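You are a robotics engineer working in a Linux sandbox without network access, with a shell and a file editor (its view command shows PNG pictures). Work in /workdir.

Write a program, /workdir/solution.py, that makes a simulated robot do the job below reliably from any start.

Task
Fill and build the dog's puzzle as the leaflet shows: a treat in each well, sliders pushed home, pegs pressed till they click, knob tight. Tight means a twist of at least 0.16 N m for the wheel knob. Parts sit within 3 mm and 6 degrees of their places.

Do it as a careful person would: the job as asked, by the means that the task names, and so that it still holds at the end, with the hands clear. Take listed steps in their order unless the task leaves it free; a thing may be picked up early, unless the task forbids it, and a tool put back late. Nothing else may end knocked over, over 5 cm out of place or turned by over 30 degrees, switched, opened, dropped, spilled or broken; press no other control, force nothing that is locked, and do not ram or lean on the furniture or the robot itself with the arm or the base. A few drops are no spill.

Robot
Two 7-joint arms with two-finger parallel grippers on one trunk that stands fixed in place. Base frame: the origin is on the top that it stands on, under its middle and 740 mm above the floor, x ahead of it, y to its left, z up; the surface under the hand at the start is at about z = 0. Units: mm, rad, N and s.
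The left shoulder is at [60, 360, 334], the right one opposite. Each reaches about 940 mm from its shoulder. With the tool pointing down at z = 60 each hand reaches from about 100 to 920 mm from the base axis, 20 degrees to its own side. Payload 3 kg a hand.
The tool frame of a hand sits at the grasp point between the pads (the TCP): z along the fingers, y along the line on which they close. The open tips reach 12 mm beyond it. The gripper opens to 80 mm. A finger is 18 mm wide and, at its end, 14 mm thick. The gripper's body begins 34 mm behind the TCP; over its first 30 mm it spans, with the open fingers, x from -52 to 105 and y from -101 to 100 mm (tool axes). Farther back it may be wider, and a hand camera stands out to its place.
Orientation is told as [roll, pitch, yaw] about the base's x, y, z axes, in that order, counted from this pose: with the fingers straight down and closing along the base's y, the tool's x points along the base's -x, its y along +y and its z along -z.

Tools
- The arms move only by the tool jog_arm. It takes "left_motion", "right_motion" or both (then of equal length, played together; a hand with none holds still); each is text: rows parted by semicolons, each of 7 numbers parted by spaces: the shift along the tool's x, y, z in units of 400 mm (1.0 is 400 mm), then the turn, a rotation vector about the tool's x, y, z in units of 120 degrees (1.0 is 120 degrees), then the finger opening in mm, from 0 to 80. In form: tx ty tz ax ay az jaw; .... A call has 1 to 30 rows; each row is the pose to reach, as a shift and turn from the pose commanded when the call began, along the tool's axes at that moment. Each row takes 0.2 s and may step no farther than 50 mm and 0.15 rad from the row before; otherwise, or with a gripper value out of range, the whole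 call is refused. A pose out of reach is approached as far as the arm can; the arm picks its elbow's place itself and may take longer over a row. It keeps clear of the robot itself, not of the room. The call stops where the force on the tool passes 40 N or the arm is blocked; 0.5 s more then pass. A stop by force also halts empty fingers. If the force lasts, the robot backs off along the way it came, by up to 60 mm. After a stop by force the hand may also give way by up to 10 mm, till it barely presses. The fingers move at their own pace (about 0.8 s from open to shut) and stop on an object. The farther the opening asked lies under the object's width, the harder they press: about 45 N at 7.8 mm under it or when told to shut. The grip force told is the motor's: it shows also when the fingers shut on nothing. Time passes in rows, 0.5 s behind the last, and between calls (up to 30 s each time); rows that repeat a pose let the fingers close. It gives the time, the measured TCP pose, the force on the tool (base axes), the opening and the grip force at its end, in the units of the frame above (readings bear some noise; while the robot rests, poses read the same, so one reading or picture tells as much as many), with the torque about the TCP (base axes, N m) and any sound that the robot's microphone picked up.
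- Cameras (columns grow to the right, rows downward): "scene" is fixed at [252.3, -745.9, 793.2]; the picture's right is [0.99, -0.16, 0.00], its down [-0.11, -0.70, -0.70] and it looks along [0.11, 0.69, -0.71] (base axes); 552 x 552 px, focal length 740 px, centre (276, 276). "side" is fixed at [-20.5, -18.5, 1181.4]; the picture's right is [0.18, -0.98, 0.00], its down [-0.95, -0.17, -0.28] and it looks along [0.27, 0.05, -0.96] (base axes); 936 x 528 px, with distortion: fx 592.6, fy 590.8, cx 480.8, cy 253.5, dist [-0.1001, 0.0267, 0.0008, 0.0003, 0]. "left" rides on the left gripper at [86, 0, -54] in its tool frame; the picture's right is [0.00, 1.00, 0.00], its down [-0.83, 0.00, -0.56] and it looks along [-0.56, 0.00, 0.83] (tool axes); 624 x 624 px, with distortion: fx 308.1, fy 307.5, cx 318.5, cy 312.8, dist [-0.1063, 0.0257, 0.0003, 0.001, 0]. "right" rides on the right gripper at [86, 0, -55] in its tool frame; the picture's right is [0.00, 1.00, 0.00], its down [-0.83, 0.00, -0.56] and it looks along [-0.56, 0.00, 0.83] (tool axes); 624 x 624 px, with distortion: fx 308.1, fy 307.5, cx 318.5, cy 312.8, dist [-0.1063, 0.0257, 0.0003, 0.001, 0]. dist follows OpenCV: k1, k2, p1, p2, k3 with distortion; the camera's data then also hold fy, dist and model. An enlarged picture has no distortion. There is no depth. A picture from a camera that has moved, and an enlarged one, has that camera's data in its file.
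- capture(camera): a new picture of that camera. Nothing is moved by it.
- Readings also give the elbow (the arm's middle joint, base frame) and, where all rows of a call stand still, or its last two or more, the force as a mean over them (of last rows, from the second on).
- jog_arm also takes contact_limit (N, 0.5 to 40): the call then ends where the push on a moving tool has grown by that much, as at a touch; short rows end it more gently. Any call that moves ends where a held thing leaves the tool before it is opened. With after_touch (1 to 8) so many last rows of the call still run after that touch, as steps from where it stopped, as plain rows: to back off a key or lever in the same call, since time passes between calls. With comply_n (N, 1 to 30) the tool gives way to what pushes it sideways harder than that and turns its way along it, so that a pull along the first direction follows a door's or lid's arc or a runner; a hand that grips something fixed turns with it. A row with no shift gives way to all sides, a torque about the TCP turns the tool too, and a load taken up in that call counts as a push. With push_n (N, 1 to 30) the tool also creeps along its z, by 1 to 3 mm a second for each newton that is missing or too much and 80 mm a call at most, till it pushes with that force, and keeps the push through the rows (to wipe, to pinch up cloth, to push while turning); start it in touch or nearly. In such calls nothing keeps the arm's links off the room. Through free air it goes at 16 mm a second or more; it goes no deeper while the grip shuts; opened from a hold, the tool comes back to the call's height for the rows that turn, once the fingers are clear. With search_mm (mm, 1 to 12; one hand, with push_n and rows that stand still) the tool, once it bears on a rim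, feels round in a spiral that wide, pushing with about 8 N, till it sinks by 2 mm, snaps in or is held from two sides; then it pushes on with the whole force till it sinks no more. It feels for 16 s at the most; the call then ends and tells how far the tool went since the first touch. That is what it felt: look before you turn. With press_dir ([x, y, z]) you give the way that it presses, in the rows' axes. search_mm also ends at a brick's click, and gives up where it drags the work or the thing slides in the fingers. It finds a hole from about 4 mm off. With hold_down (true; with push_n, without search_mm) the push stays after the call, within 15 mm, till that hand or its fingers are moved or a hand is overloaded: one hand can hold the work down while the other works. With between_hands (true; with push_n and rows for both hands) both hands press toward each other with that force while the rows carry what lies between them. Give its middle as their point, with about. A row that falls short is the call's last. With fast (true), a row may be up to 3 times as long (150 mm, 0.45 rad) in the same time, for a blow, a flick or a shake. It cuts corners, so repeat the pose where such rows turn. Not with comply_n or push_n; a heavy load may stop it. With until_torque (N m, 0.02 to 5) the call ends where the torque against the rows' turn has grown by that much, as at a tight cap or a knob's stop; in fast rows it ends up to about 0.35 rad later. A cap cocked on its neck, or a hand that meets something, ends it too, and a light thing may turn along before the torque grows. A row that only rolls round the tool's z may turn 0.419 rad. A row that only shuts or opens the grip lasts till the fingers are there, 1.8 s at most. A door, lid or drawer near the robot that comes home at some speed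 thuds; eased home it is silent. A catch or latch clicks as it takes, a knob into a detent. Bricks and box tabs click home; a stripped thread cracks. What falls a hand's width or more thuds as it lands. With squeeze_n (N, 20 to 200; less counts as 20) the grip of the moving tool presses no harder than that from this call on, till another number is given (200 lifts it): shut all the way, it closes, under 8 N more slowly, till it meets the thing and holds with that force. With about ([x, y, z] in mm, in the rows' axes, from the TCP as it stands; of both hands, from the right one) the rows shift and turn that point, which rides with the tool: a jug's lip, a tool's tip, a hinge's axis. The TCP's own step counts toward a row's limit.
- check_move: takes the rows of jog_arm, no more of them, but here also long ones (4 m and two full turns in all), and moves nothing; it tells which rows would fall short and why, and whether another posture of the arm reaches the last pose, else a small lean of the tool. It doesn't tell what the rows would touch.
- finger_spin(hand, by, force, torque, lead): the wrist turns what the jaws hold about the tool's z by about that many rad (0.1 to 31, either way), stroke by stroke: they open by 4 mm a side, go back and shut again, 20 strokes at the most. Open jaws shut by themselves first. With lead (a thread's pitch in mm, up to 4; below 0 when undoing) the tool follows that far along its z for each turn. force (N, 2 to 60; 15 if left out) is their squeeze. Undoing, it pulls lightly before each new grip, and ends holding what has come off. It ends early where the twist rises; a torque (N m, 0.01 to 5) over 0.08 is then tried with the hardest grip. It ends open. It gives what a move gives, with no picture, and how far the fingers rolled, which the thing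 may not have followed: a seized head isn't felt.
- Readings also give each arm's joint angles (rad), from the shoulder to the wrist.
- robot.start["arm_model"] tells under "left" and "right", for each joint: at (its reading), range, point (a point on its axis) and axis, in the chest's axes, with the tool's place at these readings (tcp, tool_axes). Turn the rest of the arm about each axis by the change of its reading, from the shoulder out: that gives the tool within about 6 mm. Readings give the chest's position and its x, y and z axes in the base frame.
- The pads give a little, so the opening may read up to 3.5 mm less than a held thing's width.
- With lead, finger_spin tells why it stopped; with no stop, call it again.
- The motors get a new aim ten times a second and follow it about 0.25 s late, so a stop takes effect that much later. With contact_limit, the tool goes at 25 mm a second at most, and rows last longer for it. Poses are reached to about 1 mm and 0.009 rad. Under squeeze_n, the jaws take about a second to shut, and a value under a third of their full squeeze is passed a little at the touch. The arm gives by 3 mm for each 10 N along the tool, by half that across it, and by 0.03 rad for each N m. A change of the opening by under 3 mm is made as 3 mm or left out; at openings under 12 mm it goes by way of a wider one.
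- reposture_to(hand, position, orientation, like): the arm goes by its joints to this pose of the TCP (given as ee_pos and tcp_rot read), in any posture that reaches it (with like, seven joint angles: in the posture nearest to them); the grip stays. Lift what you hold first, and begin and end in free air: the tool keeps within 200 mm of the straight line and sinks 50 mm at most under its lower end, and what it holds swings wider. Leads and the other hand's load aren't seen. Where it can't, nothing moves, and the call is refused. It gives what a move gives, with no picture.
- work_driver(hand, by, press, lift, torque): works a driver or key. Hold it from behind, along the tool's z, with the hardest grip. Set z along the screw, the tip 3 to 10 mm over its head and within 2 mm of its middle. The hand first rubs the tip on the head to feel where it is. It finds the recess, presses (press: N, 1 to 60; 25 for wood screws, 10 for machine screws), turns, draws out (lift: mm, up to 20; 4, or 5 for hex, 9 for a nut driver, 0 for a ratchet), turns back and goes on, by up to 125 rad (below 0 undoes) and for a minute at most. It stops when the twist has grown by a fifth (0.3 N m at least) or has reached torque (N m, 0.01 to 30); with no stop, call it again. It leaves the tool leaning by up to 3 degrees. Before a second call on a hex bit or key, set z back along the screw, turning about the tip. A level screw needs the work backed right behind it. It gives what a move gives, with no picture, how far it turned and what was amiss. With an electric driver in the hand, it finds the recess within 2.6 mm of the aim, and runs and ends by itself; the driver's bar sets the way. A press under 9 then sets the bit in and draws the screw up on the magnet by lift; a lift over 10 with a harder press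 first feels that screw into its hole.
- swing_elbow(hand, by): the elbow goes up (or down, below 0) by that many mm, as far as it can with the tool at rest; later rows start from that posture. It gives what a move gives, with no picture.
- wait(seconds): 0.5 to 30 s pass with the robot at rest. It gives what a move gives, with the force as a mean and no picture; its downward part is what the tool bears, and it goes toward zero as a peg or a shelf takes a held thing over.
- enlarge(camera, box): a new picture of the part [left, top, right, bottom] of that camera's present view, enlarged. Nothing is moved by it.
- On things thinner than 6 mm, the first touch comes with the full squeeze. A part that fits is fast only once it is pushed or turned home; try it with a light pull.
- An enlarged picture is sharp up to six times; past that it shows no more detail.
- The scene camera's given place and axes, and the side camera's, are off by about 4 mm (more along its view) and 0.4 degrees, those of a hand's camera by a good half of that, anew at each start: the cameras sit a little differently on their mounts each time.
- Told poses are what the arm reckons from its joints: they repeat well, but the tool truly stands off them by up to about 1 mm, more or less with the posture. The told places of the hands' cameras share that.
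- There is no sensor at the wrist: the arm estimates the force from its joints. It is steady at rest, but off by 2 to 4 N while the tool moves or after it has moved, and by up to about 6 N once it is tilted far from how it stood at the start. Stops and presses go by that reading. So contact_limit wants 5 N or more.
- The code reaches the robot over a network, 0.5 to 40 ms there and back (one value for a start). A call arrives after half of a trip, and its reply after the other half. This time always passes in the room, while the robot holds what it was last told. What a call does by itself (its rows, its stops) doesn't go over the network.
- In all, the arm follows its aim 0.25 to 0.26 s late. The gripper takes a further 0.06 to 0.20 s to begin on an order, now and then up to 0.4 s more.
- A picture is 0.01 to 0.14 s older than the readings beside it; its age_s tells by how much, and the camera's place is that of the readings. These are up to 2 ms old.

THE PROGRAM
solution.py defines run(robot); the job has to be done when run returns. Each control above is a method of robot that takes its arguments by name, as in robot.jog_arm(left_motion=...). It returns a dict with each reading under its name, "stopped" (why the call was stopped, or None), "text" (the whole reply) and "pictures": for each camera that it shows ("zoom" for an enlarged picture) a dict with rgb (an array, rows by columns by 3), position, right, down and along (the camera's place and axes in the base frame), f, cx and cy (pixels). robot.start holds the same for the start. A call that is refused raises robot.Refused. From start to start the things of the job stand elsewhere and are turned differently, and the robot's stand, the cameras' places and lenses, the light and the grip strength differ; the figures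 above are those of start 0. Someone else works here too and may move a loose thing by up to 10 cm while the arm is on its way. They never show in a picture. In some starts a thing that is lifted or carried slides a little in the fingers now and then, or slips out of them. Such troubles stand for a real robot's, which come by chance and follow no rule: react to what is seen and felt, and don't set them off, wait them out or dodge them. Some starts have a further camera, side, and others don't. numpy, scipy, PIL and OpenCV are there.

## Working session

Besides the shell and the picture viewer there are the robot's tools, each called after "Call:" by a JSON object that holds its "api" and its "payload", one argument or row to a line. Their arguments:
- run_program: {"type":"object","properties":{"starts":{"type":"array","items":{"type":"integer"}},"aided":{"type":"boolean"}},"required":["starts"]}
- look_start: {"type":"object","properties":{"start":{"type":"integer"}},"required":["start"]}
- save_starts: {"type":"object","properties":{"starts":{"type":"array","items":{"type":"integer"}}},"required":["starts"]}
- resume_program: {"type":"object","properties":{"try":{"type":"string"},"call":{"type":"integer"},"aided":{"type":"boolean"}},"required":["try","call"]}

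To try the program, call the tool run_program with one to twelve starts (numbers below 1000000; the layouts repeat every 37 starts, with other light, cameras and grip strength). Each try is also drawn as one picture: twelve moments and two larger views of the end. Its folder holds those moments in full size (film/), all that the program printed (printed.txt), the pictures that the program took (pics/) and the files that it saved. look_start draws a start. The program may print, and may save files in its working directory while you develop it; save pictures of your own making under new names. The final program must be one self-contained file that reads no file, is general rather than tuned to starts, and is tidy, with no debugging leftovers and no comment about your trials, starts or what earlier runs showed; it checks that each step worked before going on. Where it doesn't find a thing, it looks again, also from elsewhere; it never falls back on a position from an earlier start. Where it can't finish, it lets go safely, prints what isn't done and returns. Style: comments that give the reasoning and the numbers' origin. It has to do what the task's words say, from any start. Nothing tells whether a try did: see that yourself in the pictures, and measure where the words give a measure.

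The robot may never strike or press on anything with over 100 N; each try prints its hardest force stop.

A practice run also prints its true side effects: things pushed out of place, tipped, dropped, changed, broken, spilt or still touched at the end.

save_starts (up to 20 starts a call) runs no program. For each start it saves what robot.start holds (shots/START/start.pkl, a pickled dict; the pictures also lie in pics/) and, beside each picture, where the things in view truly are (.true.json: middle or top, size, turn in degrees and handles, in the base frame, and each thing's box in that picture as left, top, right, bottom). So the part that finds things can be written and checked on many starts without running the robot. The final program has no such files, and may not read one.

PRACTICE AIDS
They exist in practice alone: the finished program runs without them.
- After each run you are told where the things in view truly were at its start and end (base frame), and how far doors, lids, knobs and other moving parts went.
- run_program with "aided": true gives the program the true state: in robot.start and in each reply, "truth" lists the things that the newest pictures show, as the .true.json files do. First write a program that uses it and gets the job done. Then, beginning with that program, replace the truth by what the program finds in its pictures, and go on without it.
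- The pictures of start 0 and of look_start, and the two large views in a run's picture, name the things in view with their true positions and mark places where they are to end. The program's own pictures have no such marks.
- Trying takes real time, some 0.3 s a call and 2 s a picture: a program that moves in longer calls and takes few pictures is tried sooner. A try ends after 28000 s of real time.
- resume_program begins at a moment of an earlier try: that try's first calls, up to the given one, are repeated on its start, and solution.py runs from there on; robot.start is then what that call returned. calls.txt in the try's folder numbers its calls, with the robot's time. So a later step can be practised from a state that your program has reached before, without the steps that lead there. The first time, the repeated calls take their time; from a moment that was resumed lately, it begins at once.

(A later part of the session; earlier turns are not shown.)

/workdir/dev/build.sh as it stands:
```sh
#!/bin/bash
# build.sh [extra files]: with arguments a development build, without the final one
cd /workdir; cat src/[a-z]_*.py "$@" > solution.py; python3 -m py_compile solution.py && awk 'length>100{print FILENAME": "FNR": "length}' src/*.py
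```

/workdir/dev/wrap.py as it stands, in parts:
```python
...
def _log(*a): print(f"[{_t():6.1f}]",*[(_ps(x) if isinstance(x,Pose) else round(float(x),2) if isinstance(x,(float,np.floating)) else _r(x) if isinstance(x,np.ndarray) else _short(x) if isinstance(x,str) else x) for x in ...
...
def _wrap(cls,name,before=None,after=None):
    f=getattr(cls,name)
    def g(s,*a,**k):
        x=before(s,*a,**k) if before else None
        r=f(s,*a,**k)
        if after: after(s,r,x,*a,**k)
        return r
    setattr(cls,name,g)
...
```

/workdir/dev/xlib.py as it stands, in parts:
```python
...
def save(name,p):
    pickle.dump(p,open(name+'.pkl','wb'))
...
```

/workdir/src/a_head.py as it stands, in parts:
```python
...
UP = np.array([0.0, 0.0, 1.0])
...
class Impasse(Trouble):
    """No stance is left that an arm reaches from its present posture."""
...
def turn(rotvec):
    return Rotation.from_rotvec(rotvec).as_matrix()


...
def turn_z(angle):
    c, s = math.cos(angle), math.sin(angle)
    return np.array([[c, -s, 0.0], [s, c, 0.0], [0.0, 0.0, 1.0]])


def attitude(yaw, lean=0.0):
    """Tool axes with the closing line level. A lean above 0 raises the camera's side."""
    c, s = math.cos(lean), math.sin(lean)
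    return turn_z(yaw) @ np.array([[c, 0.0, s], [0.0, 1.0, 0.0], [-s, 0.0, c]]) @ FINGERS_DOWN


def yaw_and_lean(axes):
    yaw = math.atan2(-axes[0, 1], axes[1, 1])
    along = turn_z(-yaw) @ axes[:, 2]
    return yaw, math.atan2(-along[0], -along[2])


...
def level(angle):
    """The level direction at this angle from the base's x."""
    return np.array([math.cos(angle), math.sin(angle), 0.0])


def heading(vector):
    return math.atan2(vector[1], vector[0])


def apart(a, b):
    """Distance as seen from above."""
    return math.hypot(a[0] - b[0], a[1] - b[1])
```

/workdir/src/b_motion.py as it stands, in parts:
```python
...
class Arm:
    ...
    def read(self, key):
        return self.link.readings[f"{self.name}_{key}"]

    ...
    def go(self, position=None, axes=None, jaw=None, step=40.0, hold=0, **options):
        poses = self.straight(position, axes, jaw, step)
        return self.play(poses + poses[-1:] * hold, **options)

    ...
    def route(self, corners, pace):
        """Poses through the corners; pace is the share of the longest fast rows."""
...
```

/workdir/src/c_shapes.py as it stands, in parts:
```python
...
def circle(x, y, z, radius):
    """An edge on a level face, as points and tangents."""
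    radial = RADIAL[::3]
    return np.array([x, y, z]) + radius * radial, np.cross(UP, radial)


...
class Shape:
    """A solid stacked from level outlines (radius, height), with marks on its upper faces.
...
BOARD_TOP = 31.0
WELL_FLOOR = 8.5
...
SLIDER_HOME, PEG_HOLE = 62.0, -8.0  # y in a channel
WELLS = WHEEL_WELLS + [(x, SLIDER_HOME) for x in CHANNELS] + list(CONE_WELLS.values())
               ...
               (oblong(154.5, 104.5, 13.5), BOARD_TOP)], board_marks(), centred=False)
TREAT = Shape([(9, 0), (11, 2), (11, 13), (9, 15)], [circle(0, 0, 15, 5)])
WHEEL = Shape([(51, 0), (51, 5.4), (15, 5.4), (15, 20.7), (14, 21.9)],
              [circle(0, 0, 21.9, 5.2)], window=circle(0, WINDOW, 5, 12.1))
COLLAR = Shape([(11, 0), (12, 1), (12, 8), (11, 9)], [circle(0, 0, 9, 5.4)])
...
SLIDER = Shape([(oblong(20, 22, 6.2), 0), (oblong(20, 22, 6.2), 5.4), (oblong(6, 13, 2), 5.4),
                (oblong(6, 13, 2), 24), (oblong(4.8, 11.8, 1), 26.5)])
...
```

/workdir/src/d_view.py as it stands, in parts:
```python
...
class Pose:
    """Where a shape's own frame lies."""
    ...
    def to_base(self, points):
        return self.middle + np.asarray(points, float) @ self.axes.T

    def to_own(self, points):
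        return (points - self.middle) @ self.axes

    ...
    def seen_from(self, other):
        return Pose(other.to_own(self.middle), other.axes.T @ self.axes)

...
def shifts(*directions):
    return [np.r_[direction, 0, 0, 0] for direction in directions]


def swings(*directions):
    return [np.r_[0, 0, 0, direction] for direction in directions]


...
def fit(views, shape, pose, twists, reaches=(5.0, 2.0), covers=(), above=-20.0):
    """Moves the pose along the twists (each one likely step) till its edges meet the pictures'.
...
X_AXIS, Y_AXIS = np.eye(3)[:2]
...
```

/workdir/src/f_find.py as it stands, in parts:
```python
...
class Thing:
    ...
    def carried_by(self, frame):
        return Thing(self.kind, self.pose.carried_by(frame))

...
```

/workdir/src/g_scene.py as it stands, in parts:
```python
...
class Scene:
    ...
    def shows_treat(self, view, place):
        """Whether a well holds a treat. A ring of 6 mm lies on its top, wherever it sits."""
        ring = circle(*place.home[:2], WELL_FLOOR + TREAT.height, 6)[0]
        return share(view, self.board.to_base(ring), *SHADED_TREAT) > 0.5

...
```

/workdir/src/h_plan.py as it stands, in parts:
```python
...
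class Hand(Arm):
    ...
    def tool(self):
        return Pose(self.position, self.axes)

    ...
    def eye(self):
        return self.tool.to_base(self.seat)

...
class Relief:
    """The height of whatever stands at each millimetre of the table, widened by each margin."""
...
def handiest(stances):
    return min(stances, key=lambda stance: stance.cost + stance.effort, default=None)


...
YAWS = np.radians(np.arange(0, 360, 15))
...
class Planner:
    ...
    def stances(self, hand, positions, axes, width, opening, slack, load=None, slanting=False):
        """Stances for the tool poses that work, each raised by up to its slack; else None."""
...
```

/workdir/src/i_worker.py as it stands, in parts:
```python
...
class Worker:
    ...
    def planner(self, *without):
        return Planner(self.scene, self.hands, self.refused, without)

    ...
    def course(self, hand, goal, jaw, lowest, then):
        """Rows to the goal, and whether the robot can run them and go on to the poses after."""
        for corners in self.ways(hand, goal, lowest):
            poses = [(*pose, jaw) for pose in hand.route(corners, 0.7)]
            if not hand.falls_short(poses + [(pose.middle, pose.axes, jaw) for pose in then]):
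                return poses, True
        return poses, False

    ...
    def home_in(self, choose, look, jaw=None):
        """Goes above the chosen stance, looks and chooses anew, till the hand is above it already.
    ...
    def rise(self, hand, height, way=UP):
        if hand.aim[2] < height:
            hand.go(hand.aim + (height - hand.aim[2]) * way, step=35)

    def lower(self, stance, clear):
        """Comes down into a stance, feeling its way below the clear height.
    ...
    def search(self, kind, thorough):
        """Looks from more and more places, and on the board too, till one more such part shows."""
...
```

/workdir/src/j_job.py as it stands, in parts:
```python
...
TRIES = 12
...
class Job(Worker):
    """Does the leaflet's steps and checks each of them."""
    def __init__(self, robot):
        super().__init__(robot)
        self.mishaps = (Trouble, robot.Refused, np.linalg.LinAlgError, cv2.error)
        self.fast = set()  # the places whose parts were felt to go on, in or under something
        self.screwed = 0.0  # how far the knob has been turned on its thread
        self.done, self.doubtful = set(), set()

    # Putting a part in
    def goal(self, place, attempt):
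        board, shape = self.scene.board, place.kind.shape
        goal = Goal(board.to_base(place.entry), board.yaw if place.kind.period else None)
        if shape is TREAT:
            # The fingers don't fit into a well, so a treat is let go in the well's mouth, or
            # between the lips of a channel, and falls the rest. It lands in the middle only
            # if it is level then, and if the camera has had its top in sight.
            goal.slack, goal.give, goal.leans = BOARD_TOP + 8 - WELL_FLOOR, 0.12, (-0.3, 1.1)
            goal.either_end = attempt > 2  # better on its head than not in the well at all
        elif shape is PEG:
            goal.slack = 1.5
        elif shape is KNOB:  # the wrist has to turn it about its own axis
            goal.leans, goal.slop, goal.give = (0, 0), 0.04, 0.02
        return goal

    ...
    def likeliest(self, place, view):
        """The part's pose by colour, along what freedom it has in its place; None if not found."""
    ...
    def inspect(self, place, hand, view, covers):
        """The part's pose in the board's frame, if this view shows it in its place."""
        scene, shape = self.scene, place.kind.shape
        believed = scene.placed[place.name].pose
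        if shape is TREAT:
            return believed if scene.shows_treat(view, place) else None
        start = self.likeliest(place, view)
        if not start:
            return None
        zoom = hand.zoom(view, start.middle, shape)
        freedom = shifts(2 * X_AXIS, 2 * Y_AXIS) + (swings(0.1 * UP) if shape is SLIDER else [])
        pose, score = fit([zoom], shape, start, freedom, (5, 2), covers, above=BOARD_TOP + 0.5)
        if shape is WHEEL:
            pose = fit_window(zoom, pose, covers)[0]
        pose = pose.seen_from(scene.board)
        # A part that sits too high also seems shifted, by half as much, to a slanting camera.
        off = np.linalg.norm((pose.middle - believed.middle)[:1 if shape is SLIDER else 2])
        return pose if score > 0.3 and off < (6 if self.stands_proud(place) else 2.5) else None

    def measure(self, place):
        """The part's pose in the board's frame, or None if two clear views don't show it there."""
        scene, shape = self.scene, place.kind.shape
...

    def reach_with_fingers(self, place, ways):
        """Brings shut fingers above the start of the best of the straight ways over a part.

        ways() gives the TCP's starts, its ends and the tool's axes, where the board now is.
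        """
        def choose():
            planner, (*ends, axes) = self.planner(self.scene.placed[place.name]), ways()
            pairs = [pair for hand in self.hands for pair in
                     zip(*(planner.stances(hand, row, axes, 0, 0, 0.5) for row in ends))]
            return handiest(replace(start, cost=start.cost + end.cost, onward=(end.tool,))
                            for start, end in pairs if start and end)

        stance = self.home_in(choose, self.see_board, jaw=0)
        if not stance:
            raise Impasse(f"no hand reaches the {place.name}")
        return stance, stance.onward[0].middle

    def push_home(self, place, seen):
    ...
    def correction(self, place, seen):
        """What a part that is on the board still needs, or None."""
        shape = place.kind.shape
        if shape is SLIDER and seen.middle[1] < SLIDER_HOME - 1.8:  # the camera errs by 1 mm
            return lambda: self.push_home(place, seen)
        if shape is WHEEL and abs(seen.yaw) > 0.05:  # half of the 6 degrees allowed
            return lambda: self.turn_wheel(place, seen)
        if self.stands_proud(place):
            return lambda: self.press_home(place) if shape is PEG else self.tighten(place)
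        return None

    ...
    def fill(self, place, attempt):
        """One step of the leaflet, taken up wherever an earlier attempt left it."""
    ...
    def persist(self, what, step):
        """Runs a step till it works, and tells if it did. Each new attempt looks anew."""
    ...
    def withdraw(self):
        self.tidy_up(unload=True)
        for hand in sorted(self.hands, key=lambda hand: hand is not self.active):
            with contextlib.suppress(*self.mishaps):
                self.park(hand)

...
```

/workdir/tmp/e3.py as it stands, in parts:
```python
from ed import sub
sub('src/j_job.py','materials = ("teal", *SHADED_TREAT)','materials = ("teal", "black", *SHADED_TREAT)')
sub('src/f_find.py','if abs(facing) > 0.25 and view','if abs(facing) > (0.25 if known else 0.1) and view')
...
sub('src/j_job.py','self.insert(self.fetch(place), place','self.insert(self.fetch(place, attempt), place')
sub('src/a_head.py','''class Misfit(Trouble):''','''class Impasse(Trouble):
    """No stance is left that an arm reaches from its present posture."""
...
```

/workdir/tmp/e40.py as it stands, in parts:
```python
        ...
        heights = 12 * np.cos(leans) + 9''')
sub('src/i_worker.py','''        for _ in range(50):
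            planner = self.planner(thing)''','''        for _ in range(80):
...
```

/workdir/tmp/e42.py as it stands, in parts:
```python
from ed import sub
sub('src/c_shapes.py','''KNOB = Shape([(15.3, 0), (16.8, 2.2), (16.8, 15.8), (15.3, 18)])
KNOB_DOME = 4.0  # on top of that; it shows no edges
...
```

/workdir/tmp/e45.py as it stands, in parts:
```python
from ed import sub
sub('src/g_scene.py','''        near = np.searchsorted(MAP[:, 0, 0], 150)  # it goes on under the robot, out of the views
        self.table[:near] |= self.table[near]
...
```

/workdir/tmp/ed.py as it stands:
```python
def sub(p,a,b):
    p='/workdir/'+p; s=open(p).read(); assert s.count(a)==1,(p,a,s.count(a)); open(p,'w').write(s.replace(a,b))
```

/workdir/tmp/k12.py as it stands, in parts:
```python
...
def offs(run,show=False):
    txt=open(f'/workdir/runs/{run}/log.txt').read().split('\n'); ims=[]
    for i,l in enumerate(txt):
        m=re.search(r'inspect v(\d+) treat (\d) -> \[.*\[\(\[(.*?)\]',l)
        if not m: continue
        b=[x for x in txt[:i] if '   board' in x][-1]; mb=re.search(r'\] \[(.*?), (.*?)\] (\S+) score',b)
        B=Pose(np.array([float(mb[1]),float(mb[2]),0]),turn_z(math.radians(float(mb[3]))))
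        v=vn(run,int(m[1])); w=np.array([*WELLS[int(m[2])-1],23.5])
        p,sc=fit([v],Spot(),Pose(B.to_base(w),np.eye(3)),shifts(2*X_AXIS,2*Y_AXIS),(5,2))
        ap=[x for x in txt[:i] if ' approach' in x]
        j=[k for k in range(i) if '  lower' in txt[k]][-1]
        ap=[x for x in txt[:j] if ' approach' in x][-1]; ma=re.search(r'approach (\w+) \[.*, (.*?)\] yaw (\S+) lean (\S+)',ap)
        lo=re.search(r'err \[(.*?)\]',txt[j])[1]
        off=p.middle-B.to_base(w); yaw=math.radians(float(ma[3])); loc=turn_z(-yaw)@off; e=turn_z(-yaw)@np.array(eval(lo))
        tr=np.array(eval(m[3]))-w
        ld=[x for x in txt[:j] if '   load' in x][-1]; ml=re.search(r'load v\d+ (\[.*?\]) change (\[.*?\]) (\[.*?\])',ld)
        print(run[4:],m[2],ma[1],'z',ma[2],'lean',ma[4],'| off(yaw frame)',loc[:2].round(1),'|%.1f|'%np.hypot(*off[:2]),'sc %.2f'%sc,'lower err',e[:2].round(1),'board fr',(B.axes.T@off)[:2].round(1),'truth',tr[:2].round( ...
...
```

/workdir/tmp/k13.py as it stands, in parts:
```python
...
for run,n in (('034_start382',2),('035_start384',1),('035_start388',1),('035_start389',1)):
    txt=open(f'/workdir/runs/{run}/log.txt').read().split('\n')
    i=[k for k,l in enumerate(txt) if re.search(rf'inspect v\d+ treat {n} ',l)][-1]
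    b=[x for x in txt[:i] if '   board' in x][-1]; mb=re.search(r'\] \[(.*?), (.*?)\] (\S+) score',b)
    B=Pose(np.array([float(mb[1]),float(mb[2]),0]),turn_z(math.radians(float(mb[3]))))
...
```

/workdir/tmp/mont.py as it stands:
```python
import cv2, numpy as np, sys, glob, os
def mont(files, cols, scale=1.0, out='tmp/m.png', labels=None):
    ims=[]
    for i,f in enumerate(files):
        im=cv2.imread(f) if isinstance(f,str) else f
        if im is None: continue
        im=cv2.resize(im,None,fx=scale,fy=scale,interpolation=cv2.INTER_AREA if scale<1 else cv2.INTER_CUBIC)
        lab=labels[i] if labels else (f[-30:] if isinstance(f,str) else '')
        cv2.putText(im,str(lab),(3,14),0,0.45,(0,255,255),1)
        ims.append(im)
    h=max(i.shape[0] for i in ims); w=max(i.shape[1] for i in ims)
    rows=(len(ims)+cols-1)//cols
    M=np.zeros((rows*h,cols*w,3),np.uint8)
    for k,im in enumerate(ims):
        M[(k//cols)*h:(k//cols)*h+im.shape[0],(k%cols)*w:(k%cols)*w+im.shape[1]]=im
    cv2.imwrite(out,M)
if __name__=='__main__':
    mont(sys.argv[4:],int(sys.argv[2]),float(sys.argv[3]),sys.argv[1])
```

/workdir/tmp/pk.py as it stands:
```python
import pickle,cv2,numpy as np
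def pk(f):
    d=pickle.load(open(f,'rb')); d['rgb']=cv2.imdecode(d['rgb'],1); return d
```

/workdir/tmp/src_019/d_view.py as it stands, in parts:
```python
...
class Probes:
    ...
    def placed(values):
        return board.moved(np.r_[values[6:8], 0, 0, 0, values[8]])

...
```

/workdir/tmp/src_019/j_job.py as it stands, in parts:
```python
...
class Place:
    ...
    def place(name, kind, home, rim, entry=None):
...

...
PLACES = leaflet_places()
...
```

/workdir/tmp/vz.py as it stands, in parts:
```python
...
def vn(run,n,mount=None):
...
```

View /workdir/start0/pics/000_scene.png

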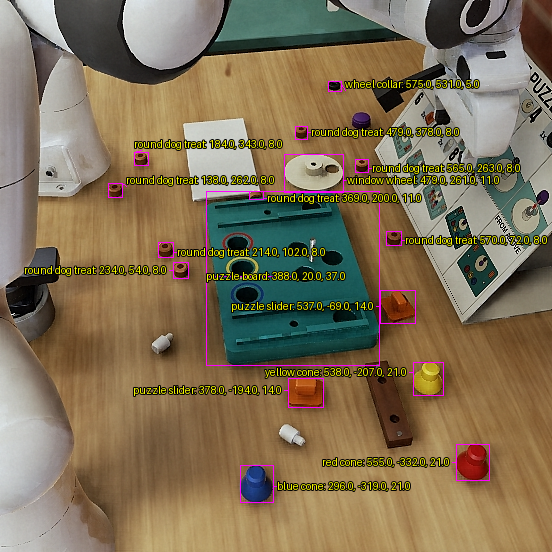

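```bash
cd /workdir; cat src/d_view.py | sed -n 1,273p
```

```text
# ---------------------------------------------------------------------------------------------
# Pictures, and fitting a shape's edges to them
# ---------------------------------------------------------------------------------------------

def box(xs, ys, zs):
    return np.array([[x, y, z] for x in xs for y in ys for z in zs], float)


def finger_blocks(gap):
    """Corner points of the fingers' parts in the tool frame, for an opening."""
    blocks = []
    for side in (-1, 1):
        for block in (box((-9, 9), (0.5, 14), (-9, 11.5)),
                      np.vstack([box((-9, 9), (6, 16), (-9,)), box((-11, 11), (12, 28), (-36,))])):
            blocks.append((block + [0, gap / 2, 0]) * [1, side, 1])
    return blocks


@dataclass
class Pose:
    """Where a shape's own frame lies."""
    middle: np.ndarray
    axes: np.ndarray

    def to_base(self, points):
        return self.middle + np.asarray(points, float) @ self.axes.T

    def to_own(self, points):
        return (points - self.middle) @ self.axes

    def moved(self, twist):
        return Pose(self.middle + twist[:3], turn(twist[3:]) @ self.axes)

    def seen_from(self, other):
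        return Pose(other.to_own(self.middle), other.axes.T @ self.axes)

    def carried_by(self, other):
        return Pose(other.to_base(self.middle), other.axes @ self.axes)

    @property
    def tilt(self):
        return math.acos(np.clip(self.axes[2, 2], -1, 1))

    @property
    def yaw(self):
        return heading(self.axes[:, 0])


class View:
    """A hand camera's picture, with the hand's pose and, once it is known, the camera's seat."""

    def __init__(self, picture, tool, gap, seat=None):
        self.rgb, self.tool, self.gap = picture["rgb"], tool, gap
        self.focal = np.array([picture["f"], picture.get("fy") or picture["f"]], float)
        self.centre = np.array([picture["cx"], picture["cy"]], float)
        self.dist = np.zeros(5) if picture.get("dist") is None else np.array(picture["dist"])
        self.camera = Pose(np.array(picture["position"]) if seat is None else tool.to_base(seat),
                           np.array([picture[key] for key in ("right", "down", "along")]).T)
        # Logarithms make an edge count alike in light and shade; the 12 damps the grain in the
        # dark. Red against green counts double, as it parts the treats from the wood.
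        red, green, blue = np.log(self.rgb.astype(np.float32) + 12).transpose(2, 0, 1)
        tones = np.dstack([(red + 2 * green + blue) / 4, 2 * (red - green), blue - green])
        self.tones = cv2.GaussianBlur(tones, (0, 0), 0.8)
        self.free = self.beside_the_hand()
        self.labels = None  # each pixel's material, once the wood's tone is known

    def project(self, points):
        own = self.camera.to_own(np.asarray(points, float))
        x, y = np.moveaxis(own[..., :2] / np.maximum(own[..., 2:], 1), -1, 0)
        k1, k2, p1, p2, k3 = self.dist
        r2 = np.minimum(x * x + y * y, 3.0)  # the lens model holds up to the picture's corners
        gain = 1 + r2 * (k1 + r2 * (k2 + r2 * k3))
        bent = np.stack([x * gain + 2 * p1 * x * y + p2 * (r2 + 2 * x * x),
                         y * gain + p1 * (r2 + 2 * y * y) + 2 * p2 * x * y], -1)
        return self.centre + self.focal * bent

    def on_level(self, pixels, height):
        """Where the rays of these pixels meet a height."""
        bent = ((np.reshape(pixels, (-1, 1, 2)) - self.centre) / self.focal).astype(float)
        flat = cv2.undistortPoints(bent, np.eye(3), self.dist)[:, 0]
        rays = np.hstack([flat, np.ones((len(flat), 1))]) @ self.camera.axes.T
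        return self.camera.middle + rays * (
            (height - self.camera.middle[2]) / np.minimum(rays[:, 2:], -1e-3))

    def scale(self, point):
        """Pixels for a millimetre at this point."""
        return self.focal[0] / max(self.camera.to_own(point)[2], 30)

    def cover(self, mask, points, value=1):
        """Paints the outline of a convex body into a mask."""
        pixels = np.clip(self.project(points), -5000, 5000).astype(np.float32)
        cv2.fillConvexPoly(mask, np.round(cv2.convexHull(pixels) * 8).astype(np.int32), value,
                           shift=3)

    def beside_the_hand(self):
        mask = np.ones(self.rgb.shape[:2], np.uint8)
        for block in finger_blocks(self.gap):
            self.cover(mask, self.tool.to_base(block), 0)
        mask[max(0, int(self.project(self.tool.to_base([22, 40, -34]))[1])):] = 0  # the palm
        size = 2 * round(1.5 * self.scale(self.tool.middle)) + 1
        return cv2.erode(mask, np.ones((size, size), np.uint8), borderValue=1)

    def sample(self, image, pixels):
        """Image values at pixels (any array that ends in 2); 0 outside the picture."""
        grid = np.ascontiguousarray(pixels, np.float32).reshape(-1, pixels.shape[-2], 2)
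        values = cv2.remap(image, grid, None, cv2.INTER_LINEAR)
        return values.reshape(pixels.shape[:-1] + image.shape[2:])

    def clear_of(self, covers):
        """A mask of the pixels that neither the hand nor one of these convex bodies hides."""
        free = self.free.copy()
        free[:4], free[-4:], free[:, :4], free[:, -4:] = 0, 0, 0, 0
        for body in covers:
            self.cover(free, body, 0)
        return free

    def shows(self, points, covers=()):
        """The share of the points that are in sight."""
        return self.sample(self.clear_of(covers), self.project(points)).mean()


class Probes:
    """Lines across a shape's predicted edges in one view, with the edge strength along them."""

    COUNT = 41

    def __init__(self, view, shape, pose, reach, covers=(), above=-20.0):
        own, tangents = shape.edges(pose.to_own(view.camera.middle))
        points = pose.to_base(own)
        pixels = view.project(points)
        along = view.project(points + 0.1 * tangents @ pose.axes.T) - pixels
        along /= np.linalg.norm(along, axis=1, keepdims=True) + 1e-9
        free = view.clear_of(covers)
        seen = (view.sample(free, pixels) > 0) & (points[:, 2] > above)
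        self.view = view
        self.own, self.points, self.pixels = own[seen], points[seen], pixels[seen]
        self.normals = along[seen, ::-1] * [-1, 1]
        self.step = max(0.4, 2 * reach * view.scale(pose.middle) / (self.COUNT - 1))
        self.strength = np.zeros((0, self.COUNT))
        if seen.any():
            self.strength = self.measure(along[seen], free)

    def measure(self, along, free):
        offsets = (np.arange(self.COUNT) - self.COUNT // 2) * self.step
        lines = self.pixels[:, None] + offsets[:, None] * self.normals[:, None]
        tones = sum(self.view.sample(self.view.tones, lines + side * along[:, None])
                    for side in (-1.5, 0, 1.5)) / 3
        slope = np.linalg.norm(np.gradient(tones, axis=1), axis=2) / min(self.step, 1.5)
        slope *= self.view.sample(free, lines) > 0
        # Each clear edge becomes a peak near 1, whatever its contrast; the wood's grain and
        # the picture's noise, with slopes of about 0.01 a pixel, stay low.
        nearby = ndimage.maximum_filter1d(slope, 2 * math.ceil(3 / self.step) + 1, axis=1)
        return (slope / (nearby + 1e-6)) ** 2 * nearby ** 2 / (nearby ** 2 + 0.025 ** 2)

    def rates(self, middle, twists):
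        """How many steps each edge point moves along its line for each twist."""
        shifts = twists[:, None, :3] + np.cross(twists[:, None, 3:], self.points - middle)
        moved = self.view.project(self.points + 0.01 * shifts) - self.pixels
        return np.einsum("kij,ij->ik", moved, self.normals) / (0.01 * self.step)

    def nearest_peaks(self, width):
        """Offset (steps) and strength of the edge within this many pixels of the prediction."""
        middle, rows = self.COUNT // 2, np.arange(len(self.strength))
        closeness = np.exp(-0.5 * ((np.arange(self.COUNT) - middle) * self.step / width) ** 2)
        index = np.clip((self.strength * closeness).argmax(1), 1, self.COUNT - 2)
        for _ in range(3):
            before, at, after = (self.strength[rows, index + k] for k in (-1, 0, 1))
            index = np.clip(index + (after > at) - (before > np.maximum(at, after)), 1,
                            self.COUNT - 2)
        before, at, after = (self.strength[rows, index + k] for k in (-1, 0, 1))
        fraction = np.clip((before - after) / (2 * np.minimum(before - 2 * at + after, -1e-6)),
                           -1, 1)
        return index + fraction - middle, at * closeness[index]


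def shifts(*directions):
    return [np.r_[direction, 0, 0, 0] for direction in directions]


def swings(*directions):
    return [np.r_[0, 0, 0, direction] for direction in directions]


def vote(strength, rates, spread, random):
    """The change of pose that most edge points agree on, by narrowing random draws."""
    rows, middle = np.arange(len(strength)), strength.shape[1] // 2
    mean = np.zeros(rates.shape[1])
    for blur in (2.0, 1.4, 1.0, 0.6):
        smooth = ndimage.gaussian_filter1d(strength, blur, axis=1)
        smooth[:, [0, -1]] = smooth.mean()
        draws = random.multivariate_normal(mean, spread, 300, method="cholesky")
        draws[0] = mean
        index = np.clip(np.rint(draws @ rates.T).astype(int) + middle, 0, 2 * middle)
        scores = smooth[rows, index].mean(1) - 0.002 * (draws ** 2).sum(1)
        best = draws[np.argsort(-scores)[:25]]
        mean = best[:4].mean(0)
        spread = 0.1 * spread + (best - mean).T @ (best - mean) / len(best)
    return mean


def fit(views, shape, pose, twists, reaches=(5.0, 2.0), covers=(), above=-20.0):
    """Moves the pose along the twists (each one likely step) till its edges meet the pictures'.

    Edges behind the covers (convex bodies) or sunk below a height are left out. Gives the pose
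    and a score from 0 to 1: the share of edge points that lie on an edge.
    """
    twists, random = np.array(twists, float), np.random.default_rng(0)
    for reach in (*reaches, None, None):
        probes = [Probes(view, shape, pose, reach or 1.5, covers, above) for view in views]
        rates = np.vstack([p.rates(pose.middle, twists) for p in probes if len(p.points)]
                          or [np.zeros((0, len(twists)))])
        if len(rates) < 20:
            return pose, 0.0
        if reach:
            spread = np.linalg.inv(rates.T @ rates / len(rates) / 6 ** 2 + np.eye(len(twists)))
            change = vote(np.vstack([p.strength for p in probes]), rates, spread, random)
        else:
            peaks = [p.nearest_peaks(max(1.2, 0.35 * p.view.scale(pose.middle))) for p in probes]
            offsets, weights = (np.concatenate(part) for part in zip(*peaks))
            weighted = rates.T * weights
            change = np.linalg.solve(weighted @ rates + 4 * np.eye(len(twists)), weighted @ offsets)
        pose = pose.moved(change @ twists)
    return pose, float(weights.mean())


X_AXIS, Y_AXIS = np.eye(3)[:2]
LEVEL_FREEDOM = shifts(3 * X_AXIS, 3 * Y_AXIS) + swings(0.02 * UP)


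def fit_board(views, board, covers=()):
    """The board's pose and score near a guess.

    A board that is shifted along its rails still matches half of its edges, so a fit that
    isn't plainly good is begun again from all round.
    """
    best = fit(views, BOARD, board, LEVEL_FREEDOM, (6, 2), covers)
    for angle in np.arange(8) * math.pi / 4:
        if best[1] < 0.68:
            start = Pose(board.middle + 10 * level(angle), board.axes)
            trial = fit(views, BOARD, start, LEVEL_FREEDOM, (8, 3), covers)
            best = trial if trial[1] > best[1] + 0.02 else best
    return best


class OpenFingers:
    """The edges that a hand's camera sees of its own fingers, wide open (tool frame)."""

    ENDS = np.array([[(7.3, 50.2, -4.6), (7.3, 50.2, 10.8)], [(7.3, 41, 10.9), (7.3, 50, 10.9)],
                     [(7.3, 55.5, -4.6), (7.3, 55.5, 10.8)],
                     [(7.3, 56.9, -4.6), (7.3, 65.9, -17.8)],
                     [(7.3, 48.9, -4.6), (-10.7, 48.9, -4.6)],
                     [(-10.7, 41, -4.1), (-10.7, 48, -4.1)],
                     [(-10.7, 48.6, -4.6), (-10.7, 57, -20.8)]])

    def edges(self, _eye):
        lines = np.vstack([self.ENDS, self.ENDS * [1, -1, 1]])
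        return (np.vstack([np.linspace(a, b, 11)[1:-1] for a, b in lines]),
                np.repeat([unit(b - a) for a, b in lines], 9, axis=0))


def camera_seat(view):
    """Where the camera sits in the tool's frame.

    Its told place is off by about 2 mm. Measured against the fingers, most of the error of its
    told axes drops out as well, since the work is about as far off as they are.
    """
    view.free[:] = 1
    freedom = shifts(*2.5 * view.tool.axes.T)
    tool, score = fit([view], OpenFingers(), view.tool, freedom, (7, 3, 1.5))
    if score < 0.6:
        raise Trouble("a camera doesn't make out its own fingers")
    return tool.to_own(view.camera.middle)
```

```bash
cd /workdir; cat src/e_colour.py; sed -n 1,110p src/f_find.py
```

```text
# ---------------------------------------------------------------------------------------------
# Colours
# ---------------------------------------------------------------------------------------------

# Each material from light to shade: log brightness, red less green, blue less green, all
# counted from the table's wood, which takes out a camera's exposure and colour cast.
MATERIALS = {
    "wood": [(0.35, -0.11, 0.08), (-0.2, 0.04, -0.04), (-1.4, 0.14, -0.03)],
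    "treat": [(0.0, 0.17, -0.03), (-0.9, 0.38, -0.16), (-1.5, 0.55, 0.12)],
    "rack": [(-0.45, 0.15, 0.08), (-1.4, 0.27, 0.05)],
    "orange": [(0.15, 0.2, -0.2), (-0.6, 0.55, -0.6), (-1.5, 0.9, -0.3)],
    "red": [(-0.3, 0.7, 0.3), (-1.5, 1.35, 0.2)],
    "yellow": [(0.4, -0.16, -0.5), (-0.3, 0.02, -1.05), (-1.1, 0.2, -0.9)],
    "blue": [(-0.2, -0.5, 0.85), (-0.9, -0.7, 1.0), (-1.5, -0.45, 0.8)],
    "purple": [(-0.1, 0.05, 0.85), (-0.6, 0.28, 1.2), (-1.3, 0.4, 1.1)],
    "teal": [(0.1, -0.6, 0.38), (-0.4, -1.2, 0.38), (-1.4, -1.1, 0.38), (-2.0, -0.6, 0.38)],
    "black": [(-0.9, -0.18, 0.35), (-2.4, -0.22, 0.37)],
    "pale": [(0.75, -0.26, 0.39), (-0.4, -0.18, 0.32), (0.4, -0.2, 0.26), (-0.2, -0.13, 0.17)],
}
SHADED_TREAT = ("treat", "rack", "orange")  # what a treat passes for down in a well
TONE_STEP = np.array([0.1, 0.02, 0.03])  # about the scatter of one material's tones
TONE_LOW, TONE_HIGH = np.array([-3.0, -1.5, -1.4]), np.array([1.0, 1.6, 1.5])


def material_table():
    """The nearest material (from 1 up) for each cell of tones."""
    seeds = np.zeros(((TONE_HIGH - TONE_LOW) / TONE_STEP + 1).astype(int), np.uint8)
    for number, path in enumerate(MATERIALS.values(), 1):
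        for a, b in zip(path, path[1:]):
            cells = np.rint((np.linspace(a, b, 50) - TONE_LOW) / TONE_STEP).astype(int)
            seeds[tuple(cells.T)] = number
    nearest = ndimage.distance_transform_edt(seeds == 0, return_distances=False,
                                             return_indices=True)
    return seeds[tuple(nearest)]


MATERIAL_TABLE = material_table()


def wood_tone(view):
    """The median tone of the table top."""
    pixels = np.mgrid[0:view.free.shape[1]:6, 0:view.free.shape[0]:6].reshape(2, -1).T
    tones = view.tones[pixels[:, 1], pixels[:, 0]] / [1, 2, 1]
    x, y, _ = view.on_level(pixels, 0).T
    wood = ((0 < x) & (x < 750) & (abs(y) < 600) & (view.free[pixels[:, 1], pixels[:, 0]] > 0)
            & (abs(tones[:, 1] - 0.28) < 0.18) & (tones[:, 2] < -0.25))  # as any camera shows it
    if wood.mean() < 0.1:
        raise Trouble("too little of the table is seen")
    return np.median(tones[wood], axis=0)


def label_materials(view, wood):
    """Each pixel's material; 0 where the hand is in the way."""
    tones = np.clip(view.tones / [1, 2, 1] - wood, TONE_LOW, TONE_HIGH - TONE_STEP)
    cells = np.rint((tones - TONE_LOW) / TONE_STEP).astype(np.int16)
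    return MATERIAL_TABLE[cells[..., 0], cells[..., 1], cells[..., 2]] * view.free


def made_of(labels, *names):
    numbers = [list(MATERIALS).index(name) + 1 for name in names]
    return np.isin(labels, numbers).astype(np.uint8)


def share(view, points, *names):
    """The share of these points at which a view shows one of the materials."""
    matches = made_of(view.labels, *names).astype(np.float32)
    return view.sample(matches, view.project(points)).mean(-1)


# ---------------------------------------------------------------------------------------------
# The parts, their places, and finding a part in a picture
# ---------------------------------------------------------------------------------------------

@dataclass(eq=False)
class Kind:
    """A sort of loose part."""
    name: str
    count: int
    shape: Shape
    materials: tuple  # its own, then those that it may pass for where it shines or is shaded
    grip: float  # the height above its foot at which the pads are to bear
    widths: tuple  # there, along its own x, and along y too if it is not round
    tilts: tuple = ()  # the turns (degrees, about its own x and y) at which it can also lie
    period: float = 0.0  # the turn about its axis after which it looks the same; 0 for any

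    @property
    def lying(self):
        """The tilt at which it lies on its side, if it is round and can."""
        tilts = [x for x, _ in self.tilts if 90 <= x < 180 and not self.period]
        return math.radians(tilts[0]) if tilts else None

    def rests(self):
        """The axes of all the ways it may lie, in steps that the edge fit can bridge."""
        upright = np.arange(0, self.period - 0.01, math.radians(15)) if self.period else [0]
        found = [turn_z(yaw) for yaw in upright]
        for tilt in self.tilts:
            yaws = np.arange(0, 6.2, math.radians(15)) if tilt[0] < 180 else [0]
            found += [turn_z(yaw) @ turn(np.radians([*tilt, 0])) for yaw in yaws]
        return found

    def resting(self, place, axes, floor):
        """The pose over this place with the lowest point on the floor."""
        depth = -(self.shape.hull @ axes[2]).min()
        return Pose(np.array([place[0], place[1], floor + depth]), axes)


# A treat may also lean on an edge. A fallen cone or slider lies on its rim and its head, which
# gives the odd angles.
KINDS = {kind.name: kind for kind in [
    Kind("wheel", 1, WHEEL, ("pale",), 14.5, (30,), (), 2 * math.pi),
    Kind("slider", 2, SLIDER, ("orange", "treat"), 16.5, (14, 26), ((116, 0), (0, 126)),
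         math.pi),
    Kind("red cone", 1, CONE, ("red", "orange", "treat"), 30, (21.8,), ((106, 0),)),
    Kind("yellow cone", 1, CONE, ("yellow",), 30, (21.8,), ((106, 0),)),
    Kind("blue cone", 1, CONE, ("blue",), 30, (21.8,), ((106, 0),)),
    Kind("knob", 1, KNOB, ("purple",), 11, (33.6,), ((90, 0), (180, 0))),
    Kind("treat", 8, TREAT, ("treat", "orange", "red"), 11, (22,), ((35, 0), (90, 0), (180, 0))),
    Kind("peg", 2, PEG, ("pale",), 23, (18,), ((90, 0), (180, 0))),
    Kind("collar", 1, COLLAR, ("black",), 8.5, (24,), ((90, 0),)),
]}


@dataclass(eq=False)
class Thing:
    kind: Kind
    pose: Pose

    def carried_by(self, frame):
        return Thing(self.kind, self.pose.carried_by(frame))

    def bodies(self):
        """Its convex pieces."""
        return [self.pose.to_base(piece) for piece in self.kind.shape.slices]

    @property
    def foot(self):
        return self.pose.to_base(self.kind.shape.hull)[:, 2].min()

    @property
    def top(self):
        return self.pose.to_base(self.kind.shape.hull)[:, 2].max()

    def outline(self, view):
        mask = np.zeros_like(view.free)
        for body in self.bodies():
            view.cover(mask, body)
        if self.kind.shape.window is not None:
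            view.cover(mask, self.pose.to_base(self.kind.shape.window), 0)
        return mask & view.free


@dataclass
class Place:
    """Where a part belongs: its foot in the board's frame."""
    name: str
    kind: Kind
    home: tuple
    entry: tuple  # where the hand lets it go, to be screwed, pushed or pressed home from there
    rim: float  # the height at which it may first touch something on its way down

    def thing(self, foot):
        return Thing(self.kind, self.kind.resting(foot, np.eye(3), foot[2]))


def leaflet_places():
    """In the leaflet's order. The wheel's window lies over the far well, along the board's y."""
    def place(name, kind, home, rim, entry=None):
        return Place(name, KINDS[kind], home, entry or home, rim)

    lips, sides = 41.0, list(zip(("first", "second"), CHANNELS))
    stack = BOARD_TOP + np.cumsum([0, WHEEL.height, COLLAR.height])
    return [
        *(place(f"treat {number}", "treat", (*well, WELL_FLOOR), lips)
          for number, well in enumerate(WELLS, 1)),
        place("wheel", "wheel", (*POST, stack[0]), POST_TOP),
        place("collar", "collar", (*POST, stack[1]), POST_TOP),
        place("knob", "knob", (*POST, stack[2]), POST_TOP, (*POST, 70.5)),  # the thread's start
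        # A slider drops in where the channel has no lips, short of the peg's hole.
        *(place(f"{side} slider", "slider", (x, SLIDER_HOME, BOARD_TOP), lips, (x, -45, BOARD_TOP))
```

```bash
cd /workdir/tmp; cat > k14.py <<'E'
from vz import *
import re
class Spot:
    def edges(s,eye): return circle(0,0,7.5,5)
R=[]
for run in sorted(os.path.basename(p) for p in glob.glob('/workdir/runs/03[45]_*')):
    txt=open(f'/workdir/runs/{run}/log.txt').read().split('\n')
    for i,l in enumerate(txt):
        m=re.search(r'inspect v(\d+) treat (\d) -> \[.*\[\(\[(.*?)\]',l)
        if not m: continue
        b=[x for x in txt[:i] if '   board' in x][-1]; mb=re.search(r'\] \[(.*?), (.*?)\] (\S+) score',b)
        B=Pose(np.array([float(mb[1]),float(mb[2]),0]),turn_z(math.radians(float(mb[3]))))
        v=vn(run,int(m[1])); w=np.array([*WELLS[int(m[2])-1],16]); c=B.to_base(w); fr=shifts(2*X_AXIS,2*Y_AXIS)
        best=max((fit([v],Spot(),Pose(c+r*level(a),np.eye(3)),fr,(3,1.5)) for r,a in [(0,0)]+[(2.5,k*math.pi/3) for k in range(6)]),key=lambda f:f[1])
        f1=fit([v],TREAT,Pose(c,np.eye(3)),fr,(5,2),above=23)
        f2=fit([v],TREAT,Pose(c,np.eye(3)),fr,(5,2),above=21)
        o=[(B.to_own(f[0].middle)-w)[:2] for f in (best,f1,f2)]
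        yaw=yaw_and_lean(v.tool.axes)[0]
        R.append([*o[0],*o[1],*o[2],best[1],f1[1],f2[1],*(np.array(eval(m[3]))-w)[:2],*(turn_z(-yaw)@(best[0].middle-c))[:2]])
        if max(np.linalg.norm(x) for x in o)>2: print(run[4:],m[2],np.round(R[-1],1))
R=np.array(R); np.save('k14.npy',R)
for k,n in ((0,'spot'),(2,'top'),(4,'top+')):
    print(n,'vs spot',np.percentile(np.linalg.norm(R[:,k:k+2]-R[:,:2],axis=1),[50,90,100]).round(2),'vs truth',np.percentile(np.linalg.norm(R[:,k:k+2]-R[:,9:11],axis=1),[50,90,100]).round(2),'score',np.percentile(R[:,6+k//2],[0,10,50]).round(2))
print('bias yaw frame',np.median(R[:,11:],0))
E
python k14.py
```

```text
start382 2 [-0.   3.5  0.2  3.5  0.5  3.3  0.9  0.6  0.6  0.4  3.7 -0.1  3.5]
start384 1 [-1.1  2.4 -1.1  2.7 -1.   2.6  0.8  0.8  0.7 -0.5  4.4  1.6  2.2]
start388 1 [-2.7  1.4 -2.6  1.5 -2.3  1.6  0.9  0.7  0.7 -1.9  3.  -0.   3.1]
start392 2 [ 1.9 -0.7  2.  -0.6  2.  -0.6  0.9  0.8  0.8  2.  -0.2  1.3 -1.6]
spot vs spot [0. 0. 0.] vs truth [0.76 1.26 2.09] score [0.75 0.81 0.9 ]
top vs spot [0.13 0.32 0.65] vs truth [0.7  1.16 1.86] score [0.51 0.64 0.78]
top+ vs spot [0.26 0.69 1.36] vs truth [0.68 1.25 2.14] score [0.58 0.62 0.72]
bias yaw frame [-0.46603821 -0.0224004 ]
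```

```bash
cd /workdir/tmp; cp -r ../src ../src_bak_0030; cat > e1.py <<'E'
from ed import sub
sub('src/j_job.py','''        if shape is TREAT:
            return believed if scene.shows_treat(view, place) else None
        start = self.likeliest(place, view)
        if not start:
            return None
        zoom = hand.zoom(view, start.middle, shape)
        freedom = shifts(2 * X_AXIS, 2 * Y_AXIS) + (swings(0.1 * UP) if shape is SLIDER else [])
''','''        freedom = shifts(2 * X_AXIS, 2 * Y_AXIS) + (swings(0.1 * UP) if shape is SLIDER else [])
        if shape is TREAT:  # only its top shows in the well
            pose, score = fit([view], shape, believed.carried_by(scene.board), freedom, (5, 2),
                              covers, above=TREAT_TOP - 0.5)
            pose = pose.seen_from(scene.board) if score > 0.4 else believed
            return pose if scene.shows_treat(view, place) else None
        start = self.likeliest(place, view)
        if not start:
            return None
        zoom = hand.zoom(view, start.middle, shape)
''')
sub('src/c_shapes.py','''TREAT = Shape([(9, 0), (11, 2), (11, 13), (9, 15)], [circle(0, 0, 15, 5)])
''','''TREAT = Shape([(9, 0), (11, 2), (11, 13), (9, 15)], [circle(0, 0, 15, 5)])
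TREAT_TOP = WELL_FLOOR + TREAT.height  # in its well
''')
sub('src/g_scene.py','WELL_FLOOR + TREAT.height, 6)','TREAT_TOP, 6)')
sub('src/j_job.py','''    def reach_with_fingers(self, place, ways):
        """Brings shut fingers above the start of the best of the straight ways over a part.

        ways() gives the TCP's starts, its ends and the tool's axes, where the board now is.
        """
        def choose():
            planner, (*ends, axes) = self.planner(self.scene.placed[place.name]), ways()
            pairs = [pair for hand in self.hands for pair in
                     zip(*(planner.stances(hand, row, axes, 0, 0, 0.5) for row in ends))]
            return handiest(replace(start, cost=start.cost + end.cost, onward=(end.tool,))
                            for start, end in pairs if start and end)

        stance = self.home_in(choose, self.see_board, jaw=0)
        if not stance:
            raise Impasse(f"no hand reaches the {place.name}")
        return stance, stance.onward[0].middle
''','''    def reach_with_fingers(self, place, ways, jaw=0):
        """Brings the fingers above the start of the best of the straight ways over a part.

        ways() gives the TCP's starts, its ends and the tool's axes, where the board now is.
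        Only what rises over the board's top is kept clear of, so a fingertip may go into a well.
        """
        def choose():
            planner, (*ends, axes) = self.planner(self.scene.placed[place.name]), ways()
            planner.relief = Relief(body for body in planner.bodies if body[:, 2].max() > BOARD_TOP)
            pairs = [pair for hand in self.hands for pair in
                     zip(*(planner.stances(hand, row, axes, jaw, jaw, 0.5) for row in ends))]
            return handiest(replace(start, cost=start.cost + end.cost, onward=(end.tool,))
                            for start, end in pairs if start and end)

        stance = self.home_in(choose, self.see_board, jaw)
        if not stance:
            raise Impasse(f"no hand reaches the {place.name}")
        return stance, stance.onward[0].middle

    def centre_treat(self, place, seen):
        """Draws a treat that has bounced against its well's wall back to the middle.

        One finger fits into the well. The open hand is rolled, so that the other finger passes
        over the rails, and the lower one bears with its outer edge on the treat's outer half.
        """
        off = (seen.middle - place.home) * [1, 1, 0]

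        def ways():
            board = self.scene.board
            outward = heading(board.axes @ off)
            sides = [(side, outward - side * math.pi / 2 + aside)
                     for side in (-1, 1) for aside in YAWS if math.cos(aside) > -0.1]
            axes = np.array([attitude(yaw) @ turn(side * 0.25 * X_AXIS) for side, yaw in sides])
            # The finger is 14 mm thick and stands 40 mm out; the arm gives 2 mm for 5 N.
            tips = np.array([(0, side * 46, 12) for side, _ in sides])
            middles = board.to_base([*place.home[:2], TREAT_TOP + 8 * math.sin(0.25) - 2])
            middles = middles - np.einsum("nij,nj->ni", axes, tips)
            return middles + board.axes @ off / 2, middles - board.axes @ off / 2, axes

        self.nudges[place.name] += 1
        start, end = self.reach_with_fingers(place, ways, jaw=80)
        if self.lower(start, start.tool.middle[2] + 25) < 4:  # else it stands on the well's rim
            start.hand.go(end, step=1, touching=True)
        self.rise(start.hand, start.hover)
''')
sub('src/j_job.py','''        shape = place.kind.shape
        if shape is SLIDER and seen.middle[1] < SLIDER_HOME - 1.8:  # the camera errs by 1 mm
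''','''        shape = place.kind.shape
        # Of the 3 mm allowed, about 1 mm is left for the camera's error.
        if shape is TREAT and apart(seen.middle, place.home) > 2.1 and self.nudges[place.name] < 3:
            return lambda: self.centre_treat(place, seen)
        if shape is SLIDER and seen.middle[1] < SLIDER_HOME - 1.8:
''')
sub('src/j_job.py','''        self.done, self.doubtful = set(), set()
''','''        self.nudges = Counter()  # how often each treat has been drawn toward its well's middle
        self.done, self.doubtful = set(), set()
''')
sub('src/a_head.py','import re\n','import re\nfrom collections import Counter\n')
sub('src/i_worker.py','''            poses = [(*pose, jaw) for pose in hand.route(corners, 0.7)]
''','''            poses = [(*pose, jaw) for pose in hand.route(corners, 0.7)]
            if abs(goal.axes[2, 1]) > 0.03:  # the route keeps the closing line level
                poses.append((goal.middle, goal.axes, jaw))
''')
E
python e1.py; cd ..; python3 - <<'E'
import numpy as np
exec(open('/workdir/src/a_head.py').read())
for side in (-1,1):
    A=attitude(0.3-side*np.pi/2)@turn(side*0.25*np.array([1,0,0]))
    print(side,(A@[0,side*54,12]).round(1),(A@[0,-side*40,12]).round(1),heading(A@[0,side*54,0]))
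E
cat > dev/t_nudge.py <<'E'

def MAIN(robot):
    global TRIES; TRIES=3
    job=Job(robot); job.persist("look",job.get_bearings); S=job.scene
    rnd=np.random.default_rng(int(S.board.middle[0])); g0=Job.goal; off={p.name:3.0*level(rnd.uniform(0,6.3)) for p in PLACES}
    def goal(s,place,attempt):
        g=g0(s,place,attempt); g.foot=g.foot+off[place.name]; return g
    Job.goal=goal
    for p in PLACES[:8]:
        ok=job.persist(p.name,lambda a:job.fill(p,a)); print(p.name,ok,job.nudges[p.name],end='; ')
    job.withdraw()
_wrap(Job,'centre_treat',lambda s,p,seen:_log('  NUDGE',p.name,seen.middle-p.home))
E
dev/build.sh dev/wrap.py dev/t_nudge.py
```

```text
-1 [ 47.1  14.6 -25. ] [-39.9 -12.3  -1.7] 0.3
1 [ 47.1  14.6 -25. ] [-39.9 -12.3  -1.7] 0.30000000000000004
```

```bash
cd /workdir/tmp; python - <<'E'
from ed import sub
sub('src/j_job.py','''            # The finger is 14 mm thick and stands 40 mm out; the arm gives 2 mm for 5 N.
            tips = np.array([(0, side * 46, 12) for side, _ in sides])
            middles = board.to_base([*place.home[:2], TREAT_TOP + 8 * math.sin(0.25) - 2])
            middles = middles - np.einsum("nij,nj->ni", axes, tips)
''','''            # This point of the tip centres the leaning finger in the well. Its edge lies 1.4 mm
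            # lower, so 2 mm in the treat, which by the arm's give presses with about 5 N.
            tips = np.array([(0, side * 48.5, 12) for side, _ in sides])
            middles = (board.to_base([*place.home[:2], TREAT_TOP - 0.6])
                       - np.einsum("nij,nj->ni", axes, tips))
''')
E
cd ..; dev/build.sh dev/wrap.py dev/t_nudge.py
```

```text
(no output)
```

Call:
{"api": "run_program", "payload": {
  "starts": [395],
  "aided": true
}}

```text
start 395: the program ran to its end; ended at 258 s after 252 calls; force stops 0; side effects: none; picture: runs/037_start395/film.png
truly, at the start (base frame, mm): puzzle board middle [241.0, -53.0, 37.0], turned 0.0 degrees; round dog treat middle [405.0, 346.0, 11.0], turned -108.0 degrees; round dog treat middle [436.0, 116.0, 8.0], turned -31.0 degrees; round dog treat middle [229.0, 91.0, 8.0], turned -15.0 degrees; round dog treat middle [177.0, 100.0, 8.0], turned 40.0 degrees; round dog treat middle [338.0, 270.0, 16.0], turned -173.0 degrees; round dog treat middle [602.0, 211.0, 8.0], turned -65.0 degrees; round dog treat middle [620.0, 267.0, 8.0], turned -155.0 degrees; round dog treat middle [512.0, 446.0, 8.0], turned -172.0 degrees; window wheel middle [468.0, 215.0, 11.0], turned -90.0 degrees; wheel collar middle [489.0, 127.0, 5.0], turned 19.0 degrees; puzzle slider middle [499.0, -28.0, 14.0], turned -77.0 degrees; puzzle slider middle [524.0, -414.0, 14.0], turned 90.0 degrees; red cone middle [265.0, -392.0, 21.0], turned -19.0 degrees; yellow cone middle [500.0, -112.0, 21.0], turned 144.0 degrees; blue cone middle [179.0, -237.0, 21.0], turned -91.0 degrees
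truly, at the end (base frame, mm): puzzle board middle [241.0, -53.0, 37.0], turned 0.0 degrees; round dog treat middle [187.0, -117.0, 16.0], turned 123.0 degrees; round dog treat middle [268.0, -28.0, 16.0], turned 44.0 degrees; round dog treat middle [241.0, -116.0, 16.0], turned -27.0 degrees; round dog treat middle [296.0, -117.0, 16.0], turned 8.0 degrees; round dog treat middle [357.0, 10.0, 16.0], turned 168.0 degrees; round dog treat middle [122.0, 11.0, 16.0], turned 176.0 degrees; round dog treat middle [214.0, -28.0, 16.0], turned 145.0 degrees; round dog treat middle [241.0, 18.0, 16.0], turned 114.0 degrees; window wheel middle [468.0, 215.0, 11.0], turned -90.0 degrees; wheel collar middle [489.0, 127.0, 5.0], turned 19.0 degrees; puzzle slider middle [499.0, -28.0, 14.0], turned -77.0 degrees; puzzle slider middle [524.0, -414.0, 14.0], turned 90.0 degrees; red cone middle [265.0, -392.0, 21.0], turned -19.0 degrees; yellow cone middle [500.0, -112.0, 21.0], turned 144.0 degrees; blue cone middle [179.0, -237.0, 21.0], turned -91.0 degrees
treat 1 True 1; [  65.2] ==== treat 2 attempt 0 call 60
treat 2 True 1; [  95.5] ==== treat 3 attempt 0 call 85
treat 3 True 1; [ 120.7] ==== treat 4 attempt 0 call 107
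treat 4 True 0; [ 142.4] ==== treat 5 attempt 0 call 122
treat 5 True 0; [ 165.4] ==== treat 6 attempt 0 call 138
treat 6 True 1; [ 195.5] ==== treat 7 attempt 0 call 161
treat 7 True 1; [ 219.1] ==== treat 8 attempt 0 call 183
treat 8 True 1; [ 257.6] end
 t 257.6
```

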